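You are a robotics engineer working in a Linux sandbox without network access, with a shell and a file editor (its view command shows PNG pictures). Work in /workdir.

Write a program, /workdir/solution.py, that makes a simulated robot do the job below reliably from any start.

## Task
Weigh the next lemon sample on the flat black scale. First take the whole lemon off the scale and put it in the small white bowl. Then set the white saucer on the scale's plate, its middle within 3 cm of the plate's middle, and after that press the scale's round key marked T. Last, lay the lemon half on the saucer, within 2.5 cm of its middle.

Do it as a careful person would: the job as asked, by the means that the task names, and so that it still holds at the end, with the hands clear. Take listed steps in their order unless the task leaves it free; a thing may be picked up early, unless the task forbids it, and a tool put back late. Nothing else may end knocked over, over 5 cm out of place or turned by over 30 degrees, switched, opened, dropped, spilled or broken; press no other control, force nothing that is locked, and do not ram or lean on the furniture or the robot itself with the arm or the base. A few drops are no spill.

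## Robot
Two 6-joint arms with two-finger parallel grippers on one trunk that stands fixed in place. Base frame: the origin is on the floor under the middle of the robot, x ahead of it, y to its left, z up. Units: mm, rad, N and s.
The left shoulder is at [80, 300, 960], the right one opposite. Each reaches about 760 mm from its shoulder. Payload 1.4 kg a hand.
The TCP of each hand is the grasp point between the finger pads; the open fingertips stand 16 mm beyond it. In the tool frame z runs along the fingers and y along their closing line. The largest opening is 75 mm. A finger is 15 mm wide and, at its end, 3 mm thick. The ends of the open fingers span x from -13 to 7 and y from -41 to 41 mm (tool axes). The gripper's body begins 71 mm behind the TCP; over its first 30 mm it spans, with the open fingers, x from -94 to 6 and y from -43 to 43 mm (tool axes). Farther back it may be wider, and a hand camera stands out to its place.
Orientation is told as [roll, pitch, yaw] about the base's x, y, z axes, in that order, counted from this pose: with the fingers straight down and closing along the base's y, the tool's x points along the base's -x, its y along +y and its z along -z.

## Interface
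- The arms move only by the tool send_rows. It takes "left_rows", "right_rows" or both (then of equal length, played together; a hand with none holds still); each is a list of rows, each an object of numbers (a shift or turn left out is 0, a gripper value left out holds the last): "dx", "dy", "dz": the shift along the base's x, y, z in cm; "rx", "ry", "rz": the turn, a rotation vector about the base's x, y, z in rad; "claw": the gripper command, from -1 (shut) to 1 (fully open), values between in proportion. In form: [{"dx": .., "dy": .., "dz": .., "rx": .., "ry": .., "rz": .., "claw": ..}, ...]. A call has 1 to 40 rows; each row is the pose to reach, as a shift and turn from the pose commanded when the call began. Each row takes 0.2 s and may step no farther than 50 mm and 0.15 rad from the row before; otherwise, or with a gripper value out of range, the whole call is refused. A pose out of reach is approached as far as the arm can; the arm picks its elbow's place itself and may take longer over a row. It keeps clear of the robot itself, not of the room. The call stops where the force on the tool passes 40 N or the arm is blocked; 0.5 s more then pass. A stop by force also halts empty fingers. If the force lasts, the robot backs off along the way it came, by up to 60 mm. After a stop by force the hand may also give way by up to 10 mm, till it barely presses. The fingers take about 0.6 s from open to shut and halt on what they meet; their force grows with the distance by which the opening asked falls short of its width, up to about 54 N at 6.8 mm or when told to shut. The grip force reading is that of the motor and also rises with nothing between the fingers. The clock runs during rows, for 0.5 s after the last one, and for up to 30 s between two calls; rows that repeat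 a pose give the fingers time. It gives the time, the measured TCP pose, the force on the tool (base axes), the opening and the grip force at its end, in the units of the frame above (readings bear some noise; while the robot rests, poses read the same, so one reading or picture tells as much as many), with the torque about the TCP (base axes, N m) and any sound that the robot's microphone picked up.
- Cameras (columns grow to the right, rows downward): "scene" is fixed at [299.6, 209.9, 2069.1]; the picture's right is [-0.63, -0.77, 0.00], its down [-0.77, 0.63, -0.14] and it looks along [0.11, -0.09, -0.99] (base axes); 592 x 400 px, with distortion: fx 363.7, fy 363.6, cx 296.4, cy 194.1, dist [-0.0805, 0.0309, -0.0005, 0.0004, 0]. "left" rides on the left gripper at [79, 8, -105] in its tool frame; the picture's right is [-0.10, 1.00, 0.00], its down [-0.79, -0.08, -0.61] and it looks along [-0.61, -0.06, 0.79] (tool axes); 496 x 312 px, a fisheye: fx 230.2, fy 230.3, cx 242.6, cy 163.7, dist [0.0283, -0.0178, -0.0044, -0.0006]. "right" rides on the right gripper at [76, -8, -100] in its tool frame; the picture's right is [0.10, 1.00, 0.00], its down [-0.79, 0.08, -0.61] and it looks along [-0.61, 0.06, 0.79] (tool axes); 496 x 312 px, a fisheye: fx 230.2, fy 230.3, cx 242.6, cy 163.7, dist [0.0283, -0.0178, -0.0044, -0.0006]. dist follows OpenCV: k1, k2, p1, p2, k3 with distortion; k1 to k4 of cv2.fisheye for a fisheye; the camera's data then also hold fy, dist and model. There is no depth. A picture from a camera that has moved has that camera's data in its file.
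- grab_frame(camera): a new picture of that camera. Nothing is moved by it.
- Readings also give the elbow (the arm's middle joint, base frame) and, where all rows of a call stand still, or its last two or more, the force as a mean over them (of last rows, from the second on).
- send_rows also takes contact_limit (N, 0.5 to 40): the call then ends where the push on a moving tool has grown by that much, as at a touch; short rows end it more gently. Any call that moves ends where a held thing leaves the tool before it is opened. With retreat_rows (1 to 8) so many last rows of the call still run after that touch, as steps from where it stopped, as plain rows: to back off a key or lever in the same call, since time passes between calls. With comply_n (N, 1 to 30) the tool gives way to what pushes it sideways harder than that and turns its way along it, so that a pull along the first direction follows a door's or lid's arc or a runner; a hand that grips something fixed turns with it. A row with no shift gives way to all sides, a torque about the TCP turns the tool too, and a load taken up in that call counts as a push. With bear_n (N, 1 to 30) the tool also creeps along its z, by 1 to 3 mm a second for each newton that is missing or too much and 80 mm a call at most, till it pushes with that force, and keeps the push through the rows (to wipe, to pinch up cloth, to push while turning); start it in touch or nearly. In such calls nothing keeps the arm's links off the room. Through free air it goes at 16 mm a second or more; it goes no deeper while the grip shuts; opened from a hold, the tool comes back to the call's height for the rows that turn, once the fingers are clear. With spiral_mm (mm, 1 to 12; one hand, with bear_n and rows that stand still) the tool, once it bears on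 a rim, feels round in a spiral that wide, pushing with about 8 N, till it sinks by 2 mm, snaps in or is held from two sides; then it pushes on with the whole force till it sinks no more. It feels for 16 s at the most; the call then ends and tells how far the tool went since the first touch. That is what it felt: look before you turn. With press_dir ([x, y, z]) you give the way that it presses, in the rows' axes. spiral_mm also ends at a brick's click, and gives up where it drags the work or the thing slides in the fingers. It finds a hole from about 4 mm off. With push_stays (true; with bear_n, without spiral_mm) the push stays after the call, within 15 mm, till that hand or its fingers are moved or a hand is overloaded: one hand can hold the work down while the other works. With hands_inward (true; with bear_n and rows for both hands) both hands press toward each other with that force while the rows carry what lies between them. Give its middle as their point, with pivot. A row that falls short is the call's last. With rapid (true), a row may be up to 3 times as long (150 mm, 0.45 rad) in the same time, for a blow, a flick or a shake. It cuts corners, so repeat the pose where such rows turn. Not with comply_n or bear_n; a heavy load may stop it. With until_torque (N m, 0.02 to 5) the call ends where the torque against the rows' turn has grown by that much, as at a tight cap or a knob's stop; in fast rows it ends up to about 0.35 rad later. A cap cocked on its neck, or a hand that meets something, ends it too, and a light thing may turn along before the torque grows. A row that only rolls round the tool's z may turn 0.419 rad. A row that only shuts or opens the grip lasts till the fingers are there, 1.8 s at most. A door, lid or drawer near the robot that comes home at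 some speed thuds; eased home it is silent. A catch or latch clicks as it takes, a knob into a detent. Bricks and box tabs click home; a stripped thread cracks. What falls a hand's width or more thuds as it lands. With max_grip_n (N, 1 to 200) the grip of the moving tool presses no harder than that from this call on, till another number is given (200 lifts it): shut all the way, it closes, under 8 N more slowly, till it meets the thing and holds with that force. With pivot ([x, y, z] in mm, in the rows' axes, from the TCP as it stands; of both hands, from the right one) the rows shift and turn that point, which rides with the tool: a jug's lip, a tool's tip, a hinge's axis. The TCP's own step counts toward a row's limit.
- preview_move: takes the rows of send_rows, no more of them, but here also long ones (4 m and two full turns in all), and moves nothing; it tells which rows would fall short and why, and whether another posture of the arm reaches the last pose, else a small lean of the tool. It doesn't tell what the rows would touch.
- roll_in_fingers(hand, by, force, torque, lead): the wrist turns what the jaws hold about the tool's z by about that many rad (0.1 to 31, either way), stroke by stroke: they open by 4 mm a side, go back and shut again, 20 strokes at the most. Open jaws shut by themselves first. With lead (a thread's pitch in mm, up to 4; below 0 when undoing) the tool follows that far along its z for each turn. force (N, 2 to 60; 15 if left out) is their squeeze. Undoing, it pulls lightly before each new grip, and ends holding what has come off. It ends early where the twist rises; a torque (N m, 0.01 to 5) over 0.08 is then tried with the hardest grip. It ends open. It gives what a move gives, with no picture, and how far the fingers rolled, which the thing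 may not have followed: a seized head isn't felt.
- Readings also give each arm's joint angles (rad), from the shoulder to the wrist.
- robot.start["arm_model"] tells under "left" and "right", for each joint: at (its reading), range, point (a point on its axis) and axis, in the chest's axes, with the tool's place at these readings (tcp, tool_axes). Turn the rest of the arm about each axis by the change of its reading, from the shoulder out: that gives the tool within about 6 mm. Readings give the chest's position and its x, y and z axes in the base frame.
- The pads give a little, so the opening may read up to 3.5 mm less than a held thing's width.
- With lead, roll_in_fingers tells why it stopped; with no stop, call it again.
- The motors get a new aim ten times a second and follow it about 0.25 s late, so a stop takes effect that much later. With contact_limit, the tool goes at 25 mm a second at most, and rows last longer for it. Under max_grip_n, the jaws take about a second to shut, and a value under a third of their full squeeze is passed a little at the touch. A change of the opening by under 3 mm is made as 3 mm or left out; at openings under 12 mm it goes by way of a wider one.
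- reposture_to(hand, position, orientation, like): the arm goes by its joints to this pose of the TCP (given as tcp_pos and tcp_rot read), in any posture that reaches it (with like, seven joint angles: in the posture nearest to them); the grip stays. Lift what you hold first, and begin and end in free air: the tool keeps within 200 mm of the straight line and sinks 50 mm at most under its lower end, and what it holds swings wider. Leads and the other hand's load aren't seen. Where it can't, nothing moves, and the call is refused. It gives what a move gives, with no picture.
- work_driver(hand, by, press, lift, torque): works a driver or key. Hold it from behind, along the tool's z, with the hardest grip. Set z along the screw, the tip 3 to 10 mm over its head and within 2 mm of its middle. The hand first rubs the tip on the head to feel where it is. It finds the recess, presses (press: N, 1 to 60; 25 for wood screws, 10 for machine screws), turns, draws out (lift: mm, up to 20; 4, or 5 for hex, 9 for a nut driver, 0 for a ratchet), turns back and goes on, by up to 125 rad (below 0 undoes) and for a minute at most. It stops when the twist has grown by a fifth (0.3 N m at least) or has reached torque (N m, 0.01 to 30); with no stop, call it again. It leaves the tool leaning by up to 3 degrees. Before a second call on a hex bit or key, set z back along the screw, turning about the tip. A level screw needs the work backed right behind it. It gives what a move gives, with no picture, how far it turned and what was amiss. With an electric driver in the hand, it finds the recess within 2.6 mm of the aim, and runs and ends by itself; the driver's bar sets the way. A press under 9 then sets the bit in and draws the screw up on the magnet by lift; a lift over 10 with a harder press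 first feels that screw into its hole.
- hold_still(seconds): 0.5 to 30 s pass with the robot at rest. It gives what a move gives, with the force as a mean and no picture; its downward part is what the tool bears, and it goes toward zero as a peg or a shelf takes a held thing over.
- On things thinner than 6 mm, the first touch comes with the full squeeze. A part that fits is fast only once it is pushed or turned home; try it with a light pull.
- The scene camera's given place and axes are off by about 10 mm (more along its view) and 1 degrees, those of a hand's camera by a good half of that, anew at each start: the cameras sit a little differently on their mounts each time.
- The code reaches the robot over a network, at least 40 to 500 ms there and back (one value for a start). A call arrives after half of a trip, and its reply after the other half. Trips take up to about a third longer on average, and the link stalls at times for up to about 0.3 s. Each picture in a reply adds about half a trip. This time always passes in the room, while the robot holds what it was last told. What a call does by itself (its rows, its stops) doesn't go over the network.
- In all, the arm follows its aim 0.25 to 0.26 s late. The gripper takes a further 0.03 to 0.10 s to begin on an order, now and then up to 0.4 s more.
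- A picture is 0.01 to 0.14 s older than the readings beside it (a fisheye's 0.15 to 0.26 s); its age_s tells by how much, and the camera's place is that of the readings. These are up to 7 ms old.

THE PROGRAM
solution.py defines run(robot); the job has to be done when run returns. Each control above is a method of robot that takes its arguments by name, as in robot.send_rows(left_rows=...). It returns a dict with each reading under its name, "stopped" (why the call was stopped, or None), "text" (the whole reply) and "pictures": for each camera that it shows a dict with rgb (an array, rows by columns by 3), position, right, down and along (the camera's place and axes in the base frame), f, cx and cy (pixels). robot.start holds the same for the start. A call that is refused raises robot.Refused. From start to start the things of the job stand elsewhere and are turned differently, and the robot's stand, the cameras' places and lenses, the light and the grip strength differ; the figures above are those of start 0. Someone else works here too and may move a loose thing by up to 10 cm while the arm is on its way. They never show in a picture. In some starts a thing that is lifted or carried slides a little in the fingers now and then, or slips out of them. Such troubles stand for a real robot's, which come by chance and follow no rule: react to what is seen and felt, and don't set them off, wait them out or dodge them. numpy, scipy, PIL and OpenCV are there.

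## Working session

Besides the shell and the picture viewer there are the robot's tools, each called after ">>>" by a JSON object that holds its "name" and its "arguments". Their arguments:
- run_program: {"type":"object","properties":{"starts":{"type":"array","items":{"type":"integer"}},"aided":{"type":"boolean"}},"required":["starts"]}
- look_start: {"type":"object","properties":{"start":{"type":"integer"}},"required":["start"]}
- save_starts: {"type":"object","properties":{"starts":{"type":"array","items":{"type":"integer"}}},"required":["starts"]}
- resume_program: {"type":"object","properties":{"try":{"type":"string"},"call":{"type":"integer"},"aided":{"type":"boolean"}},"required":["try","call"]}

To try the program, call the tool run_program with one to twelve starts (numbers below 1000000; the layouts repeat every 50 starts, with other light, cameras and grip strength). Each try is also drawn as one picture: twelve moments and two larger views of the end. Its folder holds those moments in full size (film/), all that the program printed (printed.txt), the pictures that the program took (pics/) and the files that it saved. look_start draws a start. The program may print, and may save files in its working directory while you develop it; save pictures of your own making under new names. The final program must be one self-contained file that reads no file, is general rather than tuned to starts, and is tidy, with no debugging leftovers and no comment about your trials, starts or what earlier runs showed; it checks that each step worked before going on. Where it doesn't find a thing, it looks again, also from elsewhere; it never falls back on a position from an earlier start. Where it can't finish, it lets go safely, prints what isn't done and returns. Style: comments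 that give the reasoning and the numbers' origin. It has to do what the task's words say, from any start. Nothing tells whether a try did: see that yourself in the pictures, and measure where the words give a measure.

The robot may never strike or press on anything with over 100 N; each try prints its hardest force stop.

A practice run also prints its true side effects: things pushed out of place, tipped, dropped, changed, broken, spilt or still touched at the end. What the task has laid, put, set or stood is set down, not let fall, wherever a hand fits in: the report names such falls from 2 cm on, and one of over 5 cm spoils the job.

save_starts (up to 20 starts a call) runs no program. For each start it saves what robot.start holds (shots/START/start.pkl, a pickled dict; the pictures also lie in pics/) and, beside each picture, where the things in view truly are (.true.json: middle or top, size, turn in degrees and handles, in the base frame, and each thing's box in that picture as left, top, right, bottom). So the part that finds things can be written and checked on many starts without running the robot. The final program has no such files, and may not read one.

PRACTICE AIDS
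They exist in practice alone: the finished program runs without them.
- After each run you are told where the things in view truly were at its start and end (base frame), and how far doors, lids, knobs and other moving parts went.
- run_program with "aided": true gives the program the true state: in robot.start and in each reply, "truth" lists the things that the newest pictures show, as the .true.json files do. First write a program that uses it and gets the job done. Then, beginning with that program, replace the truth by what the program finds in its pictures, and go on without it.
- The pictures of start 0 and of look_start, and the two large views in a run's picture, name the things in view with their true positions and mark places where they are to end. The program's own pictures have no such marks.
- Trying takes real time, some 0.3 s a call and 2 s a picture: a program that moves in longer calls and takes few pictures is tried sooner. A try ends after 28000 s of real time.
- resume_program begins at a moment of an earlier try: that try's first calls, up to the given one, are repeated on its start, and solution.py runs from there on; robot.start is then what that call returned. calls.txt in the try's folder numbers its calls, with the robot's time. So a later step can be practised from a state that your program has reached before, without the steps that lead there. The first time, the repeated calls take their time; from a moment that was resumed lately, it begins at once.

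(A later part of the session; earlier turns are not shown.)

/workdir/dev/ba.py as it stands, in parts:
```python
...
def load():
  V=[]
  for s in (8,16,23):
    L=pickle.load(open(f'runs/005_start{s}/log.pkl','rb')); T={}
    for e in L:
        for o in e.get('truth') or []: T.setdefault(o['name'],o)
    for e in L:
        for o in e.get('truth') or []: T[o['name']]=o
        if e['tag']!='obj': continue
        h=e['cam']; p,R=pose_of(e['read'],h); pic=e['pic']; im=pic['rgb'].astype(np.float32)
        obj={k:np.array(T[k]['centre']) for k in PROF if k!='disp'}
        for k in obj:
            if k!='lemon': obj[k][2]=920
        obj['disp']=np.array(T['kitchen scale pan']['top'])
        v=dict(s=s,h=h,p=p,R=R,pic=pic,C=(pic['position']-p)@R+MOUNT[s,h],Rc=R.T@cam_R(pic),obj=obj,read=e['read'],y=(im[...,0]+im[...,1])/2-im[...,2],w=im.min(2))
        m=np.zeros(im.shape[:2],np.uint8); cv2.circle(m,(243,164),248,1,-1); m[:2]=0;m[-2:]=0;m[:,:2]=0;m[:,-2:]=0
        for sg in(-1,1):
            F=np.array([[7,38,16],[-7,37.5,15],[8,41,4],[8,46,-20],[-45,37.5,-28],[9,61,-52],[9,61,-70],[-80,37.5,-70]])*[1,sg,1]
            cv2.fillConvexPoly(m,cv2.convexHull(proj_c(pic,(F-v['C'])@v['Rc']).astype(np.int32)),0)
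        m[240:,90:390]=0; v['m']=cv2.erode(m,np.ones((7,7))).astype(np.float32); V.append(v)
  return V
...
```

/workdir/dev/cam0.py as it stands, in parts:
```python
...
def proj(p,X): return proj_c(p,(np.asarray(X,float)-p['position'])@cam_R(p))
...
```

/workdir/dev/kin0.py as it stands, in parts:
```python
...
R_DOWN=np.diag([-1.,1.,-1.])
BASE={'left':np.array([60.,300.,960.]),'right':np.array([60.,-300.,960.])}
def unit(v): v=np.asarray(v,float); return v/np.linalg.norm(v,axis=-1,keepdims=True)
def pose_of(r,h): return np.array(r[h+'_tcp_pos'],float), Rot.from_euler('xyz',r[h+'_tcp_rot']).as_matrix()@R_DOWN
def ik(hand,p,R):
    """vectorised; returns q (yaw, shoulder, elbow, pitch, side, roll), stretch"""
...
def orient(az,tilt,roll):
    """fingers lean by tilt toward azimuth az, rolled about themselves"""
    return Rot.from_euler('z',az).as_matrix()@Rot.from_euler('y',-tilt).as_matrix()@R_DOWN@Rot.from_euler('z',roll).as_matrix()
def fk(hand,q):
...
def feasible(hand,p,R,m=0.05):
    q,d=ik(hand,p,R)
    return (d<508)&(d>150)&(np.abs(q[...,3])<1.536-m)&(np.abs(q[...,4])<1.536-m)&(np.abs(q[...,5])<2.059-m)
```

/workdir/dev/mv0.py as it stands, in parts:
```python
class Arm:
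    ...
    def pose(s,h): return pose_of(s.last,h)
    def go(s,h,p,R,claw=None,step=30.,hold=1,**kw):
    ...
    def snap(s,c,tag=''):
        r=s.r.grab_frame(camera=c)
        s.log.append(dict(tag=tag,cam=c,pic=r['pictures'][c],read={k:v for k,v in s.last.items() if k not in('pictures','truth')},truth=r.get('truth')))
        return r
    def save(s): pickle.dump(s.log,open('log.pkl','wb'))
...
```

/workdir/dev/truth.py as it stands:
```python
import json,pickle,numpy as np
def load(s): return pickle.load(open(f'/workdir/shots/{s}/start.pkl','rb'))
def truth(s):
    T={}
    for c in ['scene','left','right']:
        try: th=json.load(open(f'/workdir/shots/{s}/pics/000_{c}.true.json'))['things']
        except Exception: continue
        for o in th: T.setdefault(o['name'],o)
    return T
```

```bash
cd /workdir; cat > dev/errm2.py <<'E'
import sys; sys.path.insert(0,'dev')
from kin0 import *
np.set_printoptions(precision=1,suppress=True,linewidth=200)
E,PROF,V=pickle.load(open('dev/ba.pkl','rb'))
def jac(h,p,R):
    q=ik(h,p,R)[0]; J=[]
    for i in range(6):
        d=np.eye(6)[i]*1e-4; p2,R2=fk(h,q+d); J.append(np.r_[(p2-p),Rot.from_matrix(R2@R.T).as_rotvec()]/1e-4)
    return np.array(J).T,q
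def design(h,p,R,parts):
    J,q=jac(h,p,R); d=np.pi/180; Z=np.zeros((3,3)); B=[]
    if 'j' in parts: B.append(J*3*d)
    if 'b' in parts: B.append(np.vstack([np.eye(3)*10,Z]))
    if 't' in parts: B.append(np.vstack([R*8,Z]))
    if 'r' in parts: B.append(np.vstack([Z,R*1*d]))
    if 'R' in parts: B.append(np.vstack([Z,np.eye(3)*3*d]))
    if 'o' in parts: B.append(np.vstack([J[:3]*0,J[3:]*3*d]))
    if 'g' in parts: B.append(J*J[2]/300*2*d)
    if 's' in parts: B.append(J*(q-q0)*1*d)
    return np.hstack(B)
q0=np.radians([15,20,70,60,0,0])
w=np.array([1,1,1,200,200,200.])
for parts in('j','jb','jt','jbt','jbtr','jbtrg','jbtrs','jo','ob','obt','jobt','Rb','Rbr','jbtrgso'):
    out=[]
    for key in sorted({v[:2] for v in V}):
        W=[(v,e) for v,e in zip(V,E) if v[:2]==key and v[6]>=3]
        A=np.array([design(key[1],v[2],v[3],parts)*w[:,None] for v,e in W]); y=np.array([e*w for v,e in W])
        for i in range(len(W)):
            m=np.arange(len(W))!=i; a=A[m].reshape(-1,A.shape[2]); x=np.linalg.solve(a.T@a+np.eye(a.shape[1]),a.T@y[m].ravel()); out.append((y[i]-A[i]@x)/w)
        if parts in('jbt','jbtrg'): print('   ',key,x*np.r_[[3]*6,[10]*3,[8]*3,[1]*3,[2]*6][:len(x)])
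    o=np.array(out); print(parts,np.sqrt((o[:,:3]**2).mean(0)),np.round(np.degrees(np.sqrt((o[:,3:]**2).mean(0))),2).tolist())
E
python3 dev/errm2.py
```

```text
j [3.1 3.4 2.3] [0.48, 0.51, 0.38]
jb [2.7 1.3 1.5] [0.43, 0.43, 0.36]
jt [3.2 3.6 2.4] [0.47, 0.48, 0.37]
    (8, 'left') [-0.4  0.4 -0.1 -1.2  1.8  0.2 -6.7 -3.1  1.9  0.8  0.3 -3.3]
    (8, 'right') [ 0.4  0.1 -0.9  3.6 -0.2  0.9 12.3 -1.9 -4.7  1.   0.1 -3. ]
    (16, 'left') [-0.1  0.   1.3  1.4  0.2 -1.3  7.7  0.3  4.7  1.7  2.6 -1.5]
    (16, 'right') [ 0.6 -0.5  1.3  2.9 -2.2  0.5 14.7  1.9  0.5  1.   0.6 -0.5]
    (23, 'left') [  0.7   0.5  -1.   -3.6   0.3   0.7 -24.1   0.3   7.2   1.3  -5.1   6.2]
    (23, 'right') [ 1.   0.1 -0.7 -1.  -2.5  4.5 -9.  -0.2  2.2  1.1 -1.1  0.8]
jbt [2.6 1.3 1.5] [0.43, 0.43, 0.36]
jbtr [2.5 1.3 1.6] [0.44, 0.41, 0.39]
    (8, 'left') [-0.4  0.8 -1.1 -1.   1.9  0.2 -7.4 -3.2  0.6  0.8  0.4 -2.9  0.1  0.   0.   0.   0.2 -0.4 -0.5  0.4  0.4]
    (8, 'right') [ 0.4  0.1 -1.4  3.6 -0.7  0.8 11.7 -1.2 -2.   1.2  0.4 -0.9 -0.4 -0.5  0.1 -0.  -0.  -0.3 -0.7 -1.  -0. ]
    (16, 'left') [-0.1 -0.3  1.9  1.   0.1 -1.2  8.1  0.7  4.2  1.9  2.6 -1.  -0.2  0.2 -0.2 -0.  -0.1  0.4 -0.7 -0.3 -0.8]
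    (16, 'right') [ 0.5 -1.   1.5  3.1 -2.4  0.4 14.1  3.7  1.4  0.1  0.1 -1.3 -0.4 -0.4  0.   0.  -0.6  0.4 -0.2  1.  -0.1]
    (23, 'left') [  0.5  -1.2  -4.6  -3.    0.4   0.4 -26.3   4.7   8.1   1.   -5.2   7.2  -0.1   0.4   0.1  -0.   -1.5  -2.4   2.5   0.9   2.6]
    (23, 'right') [ 1.  -1.9  1.2 -1.5 -2.5  4.1 -7.7  0.1  2.2  0.9 -0.9  1.  -0.1  0.1  0.5 -0.  -1.1  1.1 -1.   0.1 -0.3]
jbtrg [2.6 1.4 2.1] [0.44, 0.4, 0.38]
jbtrs [2.5 1.4 1.7] [0.47, 0.44, 0.42]
jo [2.6 3.4 2.2] [0.42, 0.43, 0.36]
ob [2.6 3.5 2.3] [0.42, 0.43, 0.36]
obt [2.8 3.7 2.2] [0.42, 0.43, 0.36]
jobt [2.6 1.3 1.8] [0.42, 0.43, 0.36]
Rb [2.6 3.5 2.3] [1.09, 0.71, 0.39]
Rbr [2.6 3.5 2.3] [0.99, 0.58, 0.46]
jbtrgso [2.7 1.5 2.2] [0.45, 0.42, 0.43]
```

```bash
cd /workdir; python3 - <<'E'
import sys; sys.path.insert(0,'dev')
from kin0 import *
np.set_printoptions(precision=2,suppress=True,linewidth=200)
for s in (8,16,23):
  for h in BASE:
    L=[e for e in pickle.load(open(f'runs/005_start{s}/log.pkl','rb')) if e['tag']=='go' and e['hand']==h]
    qc=np.array([ik(h,*e['cmd'])[0] for e in L]); qr=np.array([ik(h,*pose_of(e['read'],h))[0] for e in L])
    dp=np.array([pose_of(e['read'],h)[0]-e['cmd'][0] for e in L])
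    err=np.degrees(qr-qc)[1:]; sg=np.sign(np.diff(qc,axis=0)); ok=np.abs(np.diff(qc,axis=0))>0.04
    print(s,h,'pos mean',dp.mean(0),'sd',dp.std(0),'max',np.abs(dp).max(0))
    for j in range(6):
        A=np.c_[np.ones(ok[:,j].sum()),sg[ok[:,j],j]]; x=np.linalg.lstsq(A,err[ok[:,j],j],rcond=None)[0]; print('  j%d %.2f %.2f (%.2f)'%(j,*x,np.std(err[ok[:,j],j]-A@x)),end='')
    print()
E
```

```text
8 left pos mean [ 0.22  0.15 -1.1 ] sd [1.15 0.78 3.46] max [3.1  1.82 8.83]
  j0 -0.02 -0.23 (0.05)  j1 0.08 -0.57 (0.13)  j2 -0.04 -0.39 (0.28)  j3 0.11 -0.37 (0.27)  j4 0.04 -0.39 (0.14)  j5 -0.04 -0.28 (0.11)
8 right pos mean [-0.03 -0.09 -0.69] sd [1.12 1.25 3.36] max [2.69 2.66 6.61]
  j0 0.03 -0.20 (0.08)  j1 -0.00 -0.69 (0.23)  j2 0.09 -0.52 (0.38)  j3 -0.03 -0.52 (0.34)  j4 -0.06 -0.29 (0.13)  j5 0.01 -0.37 (0.11)
16 left pos mean [-0.27 -0.05 -1.29] sd [1.21 1.23 3.18] max [3.19 2.82 6.83]
  j0 0.03 -0.20 (0.07)  j1 -0.13 -0.60 (0.23)  j2 0.37 -0.36 (0.45)  j3 -0.15 -0.34 (0.36)  j4 0.02 -0.37 (0.13)  j5 -0.03 -0.35 (0.14)
16 right pos mean [ 0.19 -0.02 -1.16] sd [1.3  0.85 2.93] max [3.28 2.28 7.13]
  j0 0.03 -0.15 (0.10)  j1 0.16 -0.59 (0.22)  j2 -0.06 -0.36 (0.38)  j3 0.08 -0.37 (0.26)  j4 -0.10 -0.33 (0.19)  j5 0.01 -0.35 (0.16)
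23 left pos mean [ 0.2  -0.09 -0.92] sd [1.48 0.95 2.8 ] max [4.3  2.53 5.51]
  j0 0.06 -0.19 (0.12)  j1 0.09 -0.40 (0.36)  j2 -0.09 -0.01 (0.76)  j3 0.12 -0.34 (0.57)  j4 -0.11 -0.41 (0.19)  j5 0.08 -0.39 (0.16)
23 right pos mean [-0.34  0.35 -0.73] sd [1.4  1.24 2.29] max [4.68 2.9  5.72]
  j0 -0.00 -0.21 (0.13)  j1 0.03 -0.53 (0.24)  j2 0.01 -0.36 (0.37)  j3 0.12 -0.28 (0.20)  j4 0.08 -0.34 (0.13)  j5 0.03 -0.37 (0.16)
```

```bash
cd /workdir; cat > dev/ex3.py <<'E'
def run(robot):
    A=Arm(robot); d=np.radians
    for h in BASE:
        p,R=A.pose(h); A.go(h,[290,p[1],1040],orient(0,d(10),0))
    A.go('right',[350,-200,1170],orient(d(35),d(72),0),claw=-1)
    for az,t,r in ((-30,20,0),(-30,20,-60),(-30,20,60),(-30,20,110)):
        R=orient(d(az),d(t),d(r)); p=np.array([440,40,1040])+R[:,0]*44
        print(feasible('left',p,R)); A.go('left',p,R,hold=3); A.snap('right','side')
    A.go('left',[400,300,1100],orient(0,d(80),d(90))); A.snap('scene','side')
    A.save()
E
cat dev/kin0.py dev/mv0.py dev/ex3.py > solution.py
```

```text
(no output)
```

>>> {"name": "run_program", "arguments": {"starts": [8]}}

```text
start 8: the program ran to its end; ended at 31 s after 13 calls; force stops 0; side effects: none; picture: runs/006_start8/film.png
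truly, at the start (base frame, mm): lemon middle [596.0, -9.0, 966.0]; sugar bowl middle [655.0, -291.0, 941.0], turned -118.0 degrees; saucer middle [541.0, 224.0, 930.0], turned -27.0 degrees; kitchen scale pan top [598.0, 0.0, 938.0], turned -90.0 degrees; kitchen scale tare button middle [494.0, -55.0, 939.0], slid to -0.0 (shut 0.0, open 2.0); lemon half middle [538.0, -235.0, 939.0], turned 66.0 degrees; blender start key middle [616.0, 480.0, 982.0], slid to -0.0 (shut 0.0, open 4.0); soy drink carton middle [522.0, 349.0, 602.0], turned -90.0 degrees; whole milk carton middle [522.0, 237.0, 602.0], turned -89.0 degrees; cold brew bottle middle [523.0, -316.0, 573.0], turned -91.0 degrees; oat drink carton middle [520.0, 461.0, 602.0], turned -91.0 degrees; cold brew bottle middle [522.0, -224.0, 573.0], turned -89.0 degrees; oat drink carton middle [520.0, 126.0, 602.0], turned -91.0 degrees; cold brew bottle middle [523.0, -410.0, 573.0], turned -89.0 degrees; kitchen scale middle [580.0, 0.0, 929.0], turned -90.0 degrees; bottle fridge door middle [410.0, -272.0, 490.0], turned to 0.0 degrees (shut 0.0, open 100.0)
truly, at the end (base frame, mm): lemon middle [596.0, -9.0, 966.0]; sugar bowl middle [655.0, -291.0, 941.0], turned -118.0 degrees; saucer middle [541.0, 224.0, 930.0], turned -27.0 degrees; kitchen scale pan top [598.0, 0.0, 938.0], turned -90.0 degrees; kitchen scale tare button middle [494.0, -55.0, 939.0], slid to -0.0 (shut 0.0, open 2.0); lemon half middle [538.0, -235.0, 939.0], turned 66.0 degrees; blender start key middle [616.0, 480.0, 982.0], slid to -0.0 (shut 0.0, open 4.0); kitchen scale middle [580.0, 0.0, 929.0], turned -90.0 degrees; blender jar middle [713.0, 480.0, 1165.0], turned -90.0 degrees; blender sound hood middle [716.0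, 480.0, 1288.0], turned to -0.0 degrees (shut 0.0, open 95.0)
truly, parts that move: kitchen scale tare button slides from 0 (shut) to 2 (open) mm: -0 at the start, -0 to -0 on the way, -0 at the end; blender start key slides from 0 (shut) to 4 (open) mm: -0 at the start, -0 to -0 on the way, -0 at the end; bottle fridge door turns from 0 (shut) to 100 (open) degrees: 0 at the start, 0 to 0 on the way, 0 at the end; blender sound hood turns from 0 (shut) to 95 (open) degrees: -0 at the start, -0 to -0 on the way, -0 at the end
True
True
True
True
```

```bash
cd /workdir; python3 - <<'E'
import sys,glob; sys.path.insert(0,'dev')
from kin0 import *; from cam0 import *
L=[e for e in pickle.load(open(sorted(glob.glob('runs/*_start8/log.pkl'))[-1],'rb')) if e['tag']=='side']
ims=[]
for e in L:
    p,R=pose_of(e['read'],'left'); pic=e['pic']
    # re-sample on a plane through the hand that faces the camera, 2 px per mm
    v=unit(p+R@[0,0,-100]-pic['position']); a=unit(np.cross(R[:,2],v)); g=np.arange(-130,130,.5); U,W=np.meshgrid(g,np.arange(-260,50,.5))
    u=proj(pic,p+U[...,None]*a+W[...,None]*R[:,2]).astype(np.float32)
    im=cv2.remap(pic['rgb'][:,:,::-1],u[...,0],u[...,1],cv2.INTER_CUBIC); im=(255*(im/255.)**.6).astype(np.uint8)
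    for k in range(0,620,40):
        for j in range(20,520,40): cv2.circle(im,(j,k),1,(0,0,255),-1)
    cv2.putText(im,str(np.round(a@R,2)),(5,15),0,.5,(0,160,0),2); ims.append(im)
ims.append(ims[0]*0)
cv2.imwrite('v/a.png',np.vstack([np.hstack(ims[:3]),np.hstack(ims[3:6])]))
E
```

```text
(no output)
```

View /workdir/v/a.png

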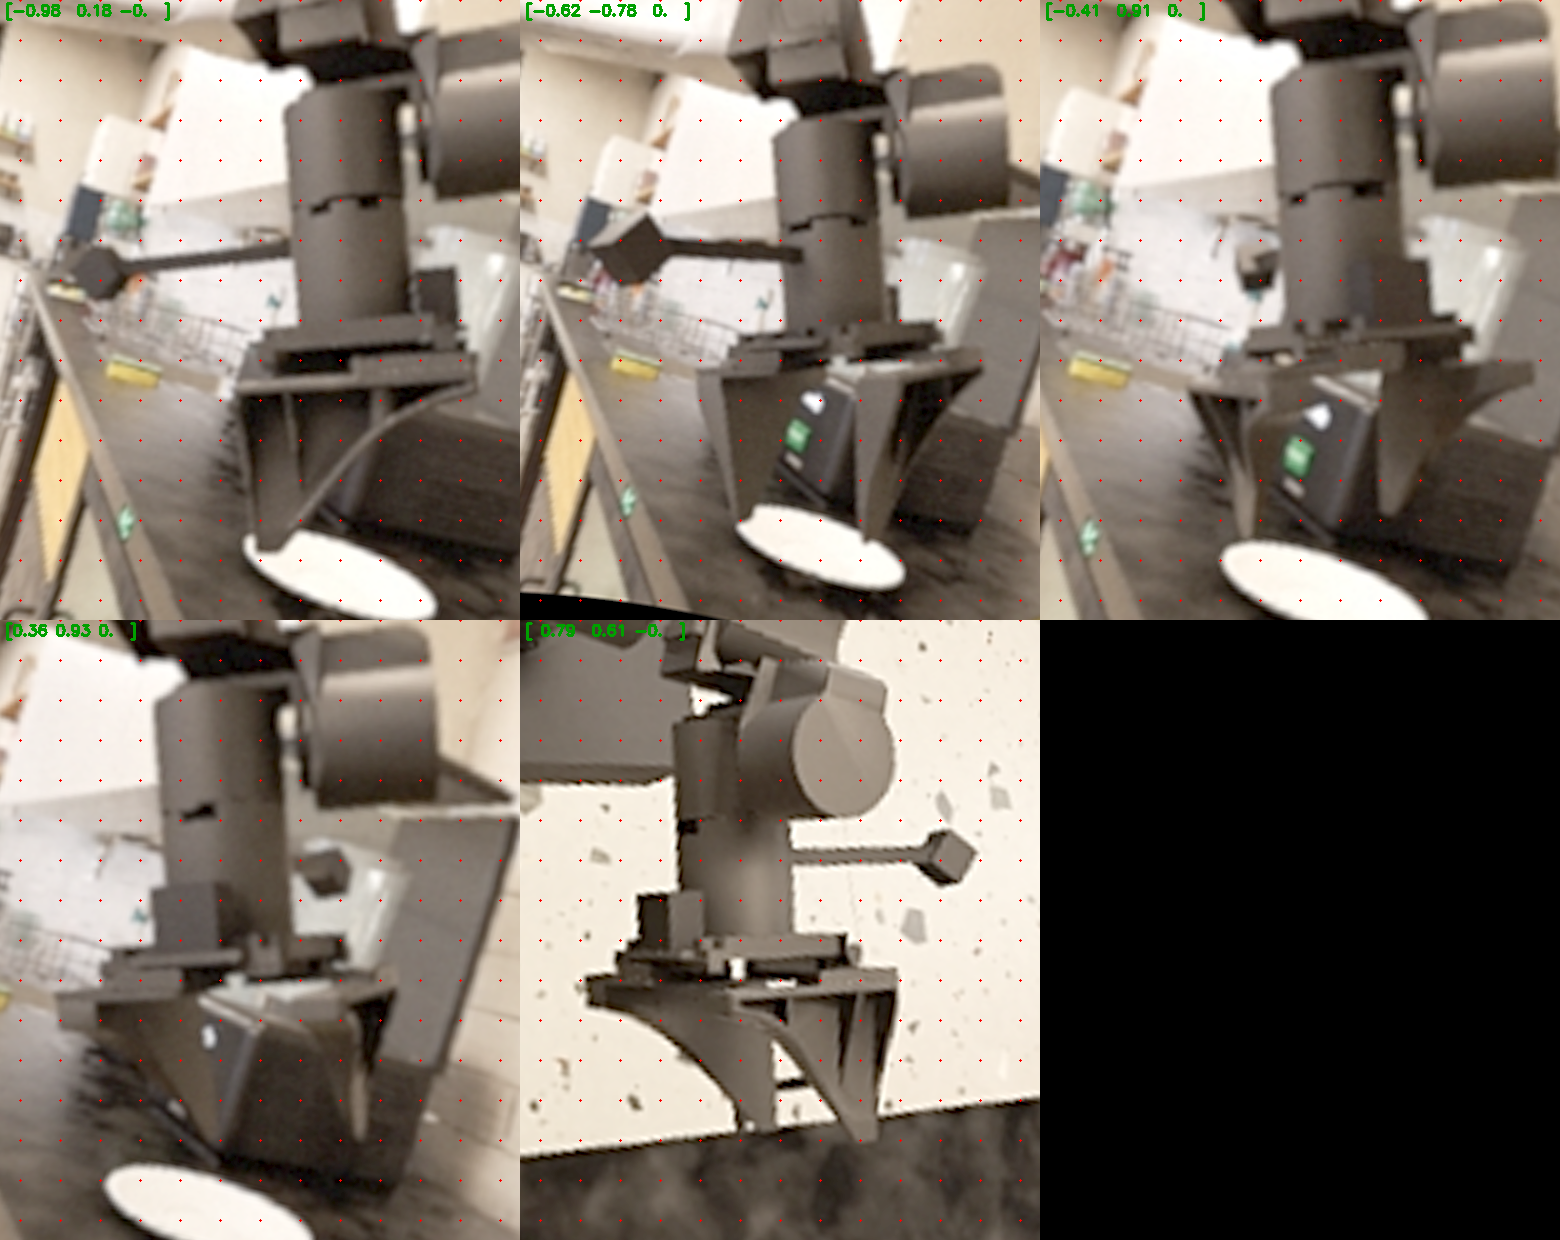

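```bash
cd /workdir; cat > dev/reach.py <<'E'
import sys; sys.path.insert(0,'dev')
from truth import *; from kin0 import *
np.set_printoptions(precision=0,suppress=True,linewidth=200)
F=np.array([(5,1.5,14,1.5),(-5,1.5,13,1.5),(-12,2,6,2),(6,2,3,2),(5,3,-9,3),(-23,3,-8,3),(4,5,-22,5),(-35,5,-24,5),(2,9,-38,7),(-50,8,-42,7),(2,17,-57,7),(-42,17,-58,7),(-88,17,-58,7)],float)
B=np.array([(0,37,-78,8),(0,-37,-78,8),(-88,37,-78,8),(-88,-37,-78,8),(-44,0,-100,33),(-44,0,-140,31),(-44,0,-180,33),(88,0,-115,19),(60,0,-120,6),(30,0,-123,6)],float)
def balls(g): f=F+[0,g/2,0,0]; return np.vstack([f,f*[1,-1,1,1],B])
az,ti,ro=np.meshgrid(np.radians(np.arange(-90,91,7.5)),np.radians(np.arange(0,75,3.)),np.radians(np.arange(-170,181,7.5)),indexing='ij')
ang=np.stack([az,ti,ro],-1).reshape(-1,3)
R0=(Rot.from_euler('z',ang[:,0])*Rot.from_euler('y',-ang[:,1])*Rot.from_matrix(R_DOWN)*Rot.from_euler('z',ang[:,2])).as_matrix()
def cyl(P,c,r,top):
    a=np.linalg.norm(P[...,:2]-c[:2],axis=-1)-r; b=P[...,2]-top; return np.hypot(np.maximum(a,0),np.maximum(b,0))+np.minimum(np.maximum(a,b),0)
def clear(p,R,g,W,skip):
    b=balls(g); P=p[:,None]+np.einsum('nij,kj->nki',R,b[:,:3]); d=P[...,2]-920
    c,s=np.cos(W['yaw']),np.sin(W['yaw']); L=(P[...,:2]-W['pan'][:2])@np.array([[c,-s],[s,c]]); a=np.maximum(np.abs(L[...,0]+18)-110,np.abs(L[...,1])-85); z=P[...,2]-938
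    d=np.minimum(d,np.hypot(np.maximum(a,0),np.maximum(z,0))+np.minimum(np.maximum(a,z),0))
    for k,r,t in(('half',29,958),('bowl',50,963),('saucer',75,940)):
        if k not in skip: d=np.minimum(d,cyl(P,W[k],r,t))
    if 'ring' in skip:
        rr=np.linalg.norm(P[...,:2]-W['bowl'][:2],axis=-1); h=np.clip(P[...,2],920,961); d=np.minimum(d,np.hypot(rr-np.interp(h,[920,926,933,942,961],[17,29,39,42.5,48]),P[...,2]-h)-2.5)
    return (d-b[:,3]-1-.05*np.linalg.norm(b[:,:3],axis=1)).min(1)
def best(h,c,grips,g,W,skip,extra):
    Z=Rot.from_euler('z',np.arctan2(*(c-BASE[h])[1::-1])).as_matrix(); R=Z@R0; out=(1e9,)
    for gr,gc in grips:
        p=c-R@gr; q,d=ik(h,p,R); ok=(d<511)&(d>170)&(np.abs(q[:,3:])<[1.47,1.47,1.99]).all(1); ex=extra(R); ok&=ex<20
        if not ok.any(): continue
        cl=clear(p[ok],R[ok],g,W,skip); cost=ex[ok]+gc+(np.maximum(d[ok]-495,0)/12)**2+(np.maximum(4-cl,0)/3)**2+(q[ok,4]/1.5)**2
        i=cost.argmin()
        if cost[i]<out[0]: out=(cost[i],R[ok][i],gr,np.degrees(ang[ok][i]),d[ok][i],cl[i])
    return out
def world(s):
    T=truth(s); k=T.get('kitchen scale pan'); yaw=np.radians((k or T['kitchen scale'])['yaw']+90)
    pan=np.array(k['top']) if k else np.array(T['kitchen scale']['centre'])+[18*np.cos(yaw),18*np.sin(yaw),9]
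    return dict(yaw=yaw,pan=pan,**{a:np.array(T[b]['centre']) for a,b in dict(half='lemon half',bowl='sugar bowl',saucer='saucer',lemon='lemon').items()})
asin=lambda v:np.degrees(np.arcsin(np.clip(np.abs(v),0,1)))
if __name__=='__main__':
  for s in (0,1,3,4,6,9,11,15,18,20,25,28,29,35,42,48,49):
    W=world(s); a=np.array([-np.sin(W['yaw']),np.cos(W['yaw']),0])
    for h in BASE:
        b=best(h,W['lemon'],[(np.array([-2,0,z]),(z/8)**2*.7) for z in(0,4,8)],75,W,(),lambda R:(asin(R[:,:,1]@a)/20)**2+(asin(R[:,2,1])/25)**2)
        t='%2d %s lemon %5.1f '%(s,h[0],min(b[0],99))
        if b[0]<30:
            t+='%s z%d d%.0f cl%.0f phi%.0f e%.0f'%(b[3],b[2][2],b[4],b[5],asin(b[1][:,1]@a),asin(b[1][2,1])); at=a@b[1]
            c=best(h,np.r_[W['bowl'][:2],959],[(b[2],0)],66,W,('bowl','ring'),lambda R:(asin((R@at)[:,2])/15)**2)
            t+=' | bowl %.1f '%min(c[0],99)+('%s d%.0f cl%.0f tilt%.0f'%(c[3],c[4],c[5],asin((c[1]@at)[2])) if c[0]<30 else '')
        c=best(h,W['pan']+[0,0,14],[(np.array([0,0,14]),0)],66,W,('half','saucer'),lambda R:(asin(R[:,2,1])/12)**2)
        t+=' | half %.1f '%min(c[0],99)+('%s d%.0f cl%.0f e%.0f'%(c[3],c[4],c[5],asin(c[1][2,1])) if c[0]<30 else '')
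        print(t)
E
time python3 dev/reach.py
```

```text
 0 l lemon   0.1 [ -53.   24. -162.] z0 d494 cl6 phi1 e7 | bowl 15.5 [ 15.  66. -88.] d496 cl-8 tilt11 | half 0.0 [ 0. 27.  2.] d488 cl7 e1
 0 r lemon   1.6 [ 45.  60. -20.] z8 d496 cl3 phi5 e17 | bowl 2.3 [ 0. 45.  2.] d428 cl1 tilt15 | half 0.0 [ 7. 51.  2.] d488 cl5 e2
 1 l lemon   5.4 [-30.  63.  25.] z4 d503 cl-1 phi15 e22 | bowl 99.0  | half 1.7 [-15.  57.   2.] d506 cl1 e2
 1 r lemon   1.7 [ 38.  45. 152.] z4 d502 cl2 phi9 e19 | bowl 11.9 [ 30.  42. 145.] d501 cl-6 tilt5 | half 0.0 [ 0. 48.  2.] d495 cl5 e2
 3 l lemon   1.9 [-38.  60.  18.] z4 d500 cl2 phi17 e15 | bowl 99.0  | half 0.1 [15. 54.  2.] d490 cl4 e2
 3 r lemon   3.4 [ 22.  57. -12.] z4 d503 cl5 phi32 e10 | bowl 1.2 [ 0. 45.  2.] d494 cl1 tilt3 | half 0.9 [15. 57. -5.] d496 cl1 e4
 4 l lemon  11.1 [-15.  66.  32.] z8 d509 cl-4 phi22 e29 | bowl 99.0  | half 20.1 [-7. 63. 25.] d509 cl-8 e22
 4 r lemon   2.2 [ 30.  42. 145.] z8 d492 cl3 phi14 e23 | bowl 13.9 [  -7.   27. -125.] d501 cl-7 tilt8 | half 0.0 [ 0. 48.  2.] d490 cl5 e2
 6 l lemon  23.5 [-15.  72.  40.] z8 d510 cl-9 phi18 e38 | bowl 99.0  | half 48.9 
 6 r lemon   1.7 [ 45.  45. 152.] z4 d499 cl2 phi11 e19 | bowl 12.7 [ 30.  42. 145.] d508 cl-6 tilt5 | half 0.0 [ 0. 45.  2.] d482 cl5 e2
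 9 l lemon   0.1 [ -60.   24. -170.] z0 d494 cl8 phi0 e4 | bowl 9.4 [ -22.   36. -140.] d442 cl-5 tilt5 | half 0.0 [ 0. 24.  2.] d491 cl7 e1
 9 r lemon  99.0  | half 99.0 
11 l lemon  99.0  | half 99.0 
11 r lemon   0.1 [ 53.  21. 160.] z0 d496 cl6 phi1 e7 | bowl 8.6 [ -30.   18. -148.] d501 cl-5 tilt4 | half 0.0 [ 0. 27.  2.] d488 cl7 e1
15 l lemon  99.0  | half 99.0 
15 r lemon   0.2 [ 53.  33. 168.] z0 d491 cl6 phi4 e7 | bowl 9.1 [ 30.  39. 145.] d442 cl-5 tilt0 | half 0.0 [ 0. 33.  2.] d489 cl6 e1
18 l lemon   1.9 [-38.  60.  18.] z4 d491 cl2 phi19 e15 | bowl 21.2 [ 15.  72. -88.] d503 cl-10 tilt6 | half 0.0 [ 7. 51.  2.] d488 cl5 e2
18 r lemon   3.1 [ 22.  60. -20.] z8 d500 cl3 phi26 e17 | bowl 0.9 [ 0. 36.  2.] d464 cl2 tilt12 | half 2.3 [15. 57. -5.] d509 cl1 e4
20 l lemon   1.6 [-38.  60.  18.] z4 d503 cl2 phi10 e15 | bowl 99.0  | half 0.1 [-15.  54.   2.] d490 cl4 e2
20 r lemon   0.7 [ 45.  42. 160.] z0 d498 cl3 phi6 e13 | bowl 8.9 [ 38.  45. 152.] d474 cl-5 tilt1 | half 0.0 [ 0. 42.  2.] d493 cl5 e2
25 l lemon  99.0  | half 99.0 
25 r lemon   0.3 [ 53.  30. 160.] z0 d495 cl4 phi3 e10 | bowl 9.2 [ 30.  39. 145.] d451 cl-5 tilt4 | half 0.0 [ 0. 30.  2.] d493 cl6 e1
28 l lemon   1.3 [-45.  57.  10.] z0 d496 cl4 phi19 e8 | bowl 16.9 [  7.  66. -95.] d508 cl-8 tilt3 | half 0.0 [ 0. 45.  2.] d486 cl5 e2
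28 r lemon   9.0 [  0.  60. -12.] z8 d508 cl1 phi48 e11 | bowl 0.4 [ 0. 33.  2.] d494 cl3 tilt8 | half 9.3 [-15.  60.  18.] d510 cl-3 e15
29 l lemon   1.4 [-38.  57.  18.] z4 d497 cl3 phi13 e15 | bowl 99.0  | half 0.0 [ 0. 48.  2.] d495 cl5 e2
29 r lemon   1.3 [ 38.  57. -12.] z0 d494 cl3 phi18 e10 | bowl 1.8 [ 0. 39.  2.] d481 cl1 tilt13 | half 0.0 [ 0. 48.  2.] d495 cl5 e2
35 l lemon   1.9 [-38.  57.  18.] z4 d496 cl3 phi19 e15 | bowl 99.0  | half 0.0 [ 0. 48.  2.] d495 cl5 e2
35 r lemon   3.4 [ 22.  60. -20.] z8 d504 cl3 phi25 e17 | bowl 1.8 [-22.  48.   2.] d497 cl0 tilt1 | half 4.4 [  7.  57. -12.] d508 cl-1 e10
42 l lemon   1.9 [-38.  60.  18.] z4 d492 cl2 phi19 e15 | bowl 20.5 [  0.  72. -80.] d477 cl-9 tilt9 | half 0.0 [ 7. 51.  2.] d490 cl5 e2
42 r lemon   3.8 [ 22.  60. -20.] z4 d504 cl1 phi26 e17 | bowl 1.1 [ 0. 42.  2.] d458 cl1 tilt6 | half 2.6 [15. 57. -5.] d511 cl1 e4
48 l lemon   1.7 [-45.  57.  18.] z4 d500 cl3 phi15 e15 | bowl 99.0  | half 0.0 [ 0. 48.  2.] d483 cl5 e2
48 r lemon   6.4 [ 15.  63. -28.] z8 d503 cl-1 phi25 e24 | bowl 1.3 [ 0. 45.  2.] d493 cl1 tilt2 | half 19.0 [-7. 63. 25.] d501 cl-8 e22
49 l lemon   1.9 [-38.  60.  18.] z4 d492 cl2 phi19 e15 | bowl 99.0  | half 0.0 [ 7. 51.  2.] d490 cl5 e2
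49 r lemon   3.3 [ 22.  60. -20.] z8 d501 cl3 phi26 e17 | bowl 3.1 [ 7. 51.  2.] d507 cl-0 tilt2 | half 2.6 [15. 57. -5.] d511 cl1 e4
real	0m6.622s
user	0m6.282s
sys	0m0.381s
```

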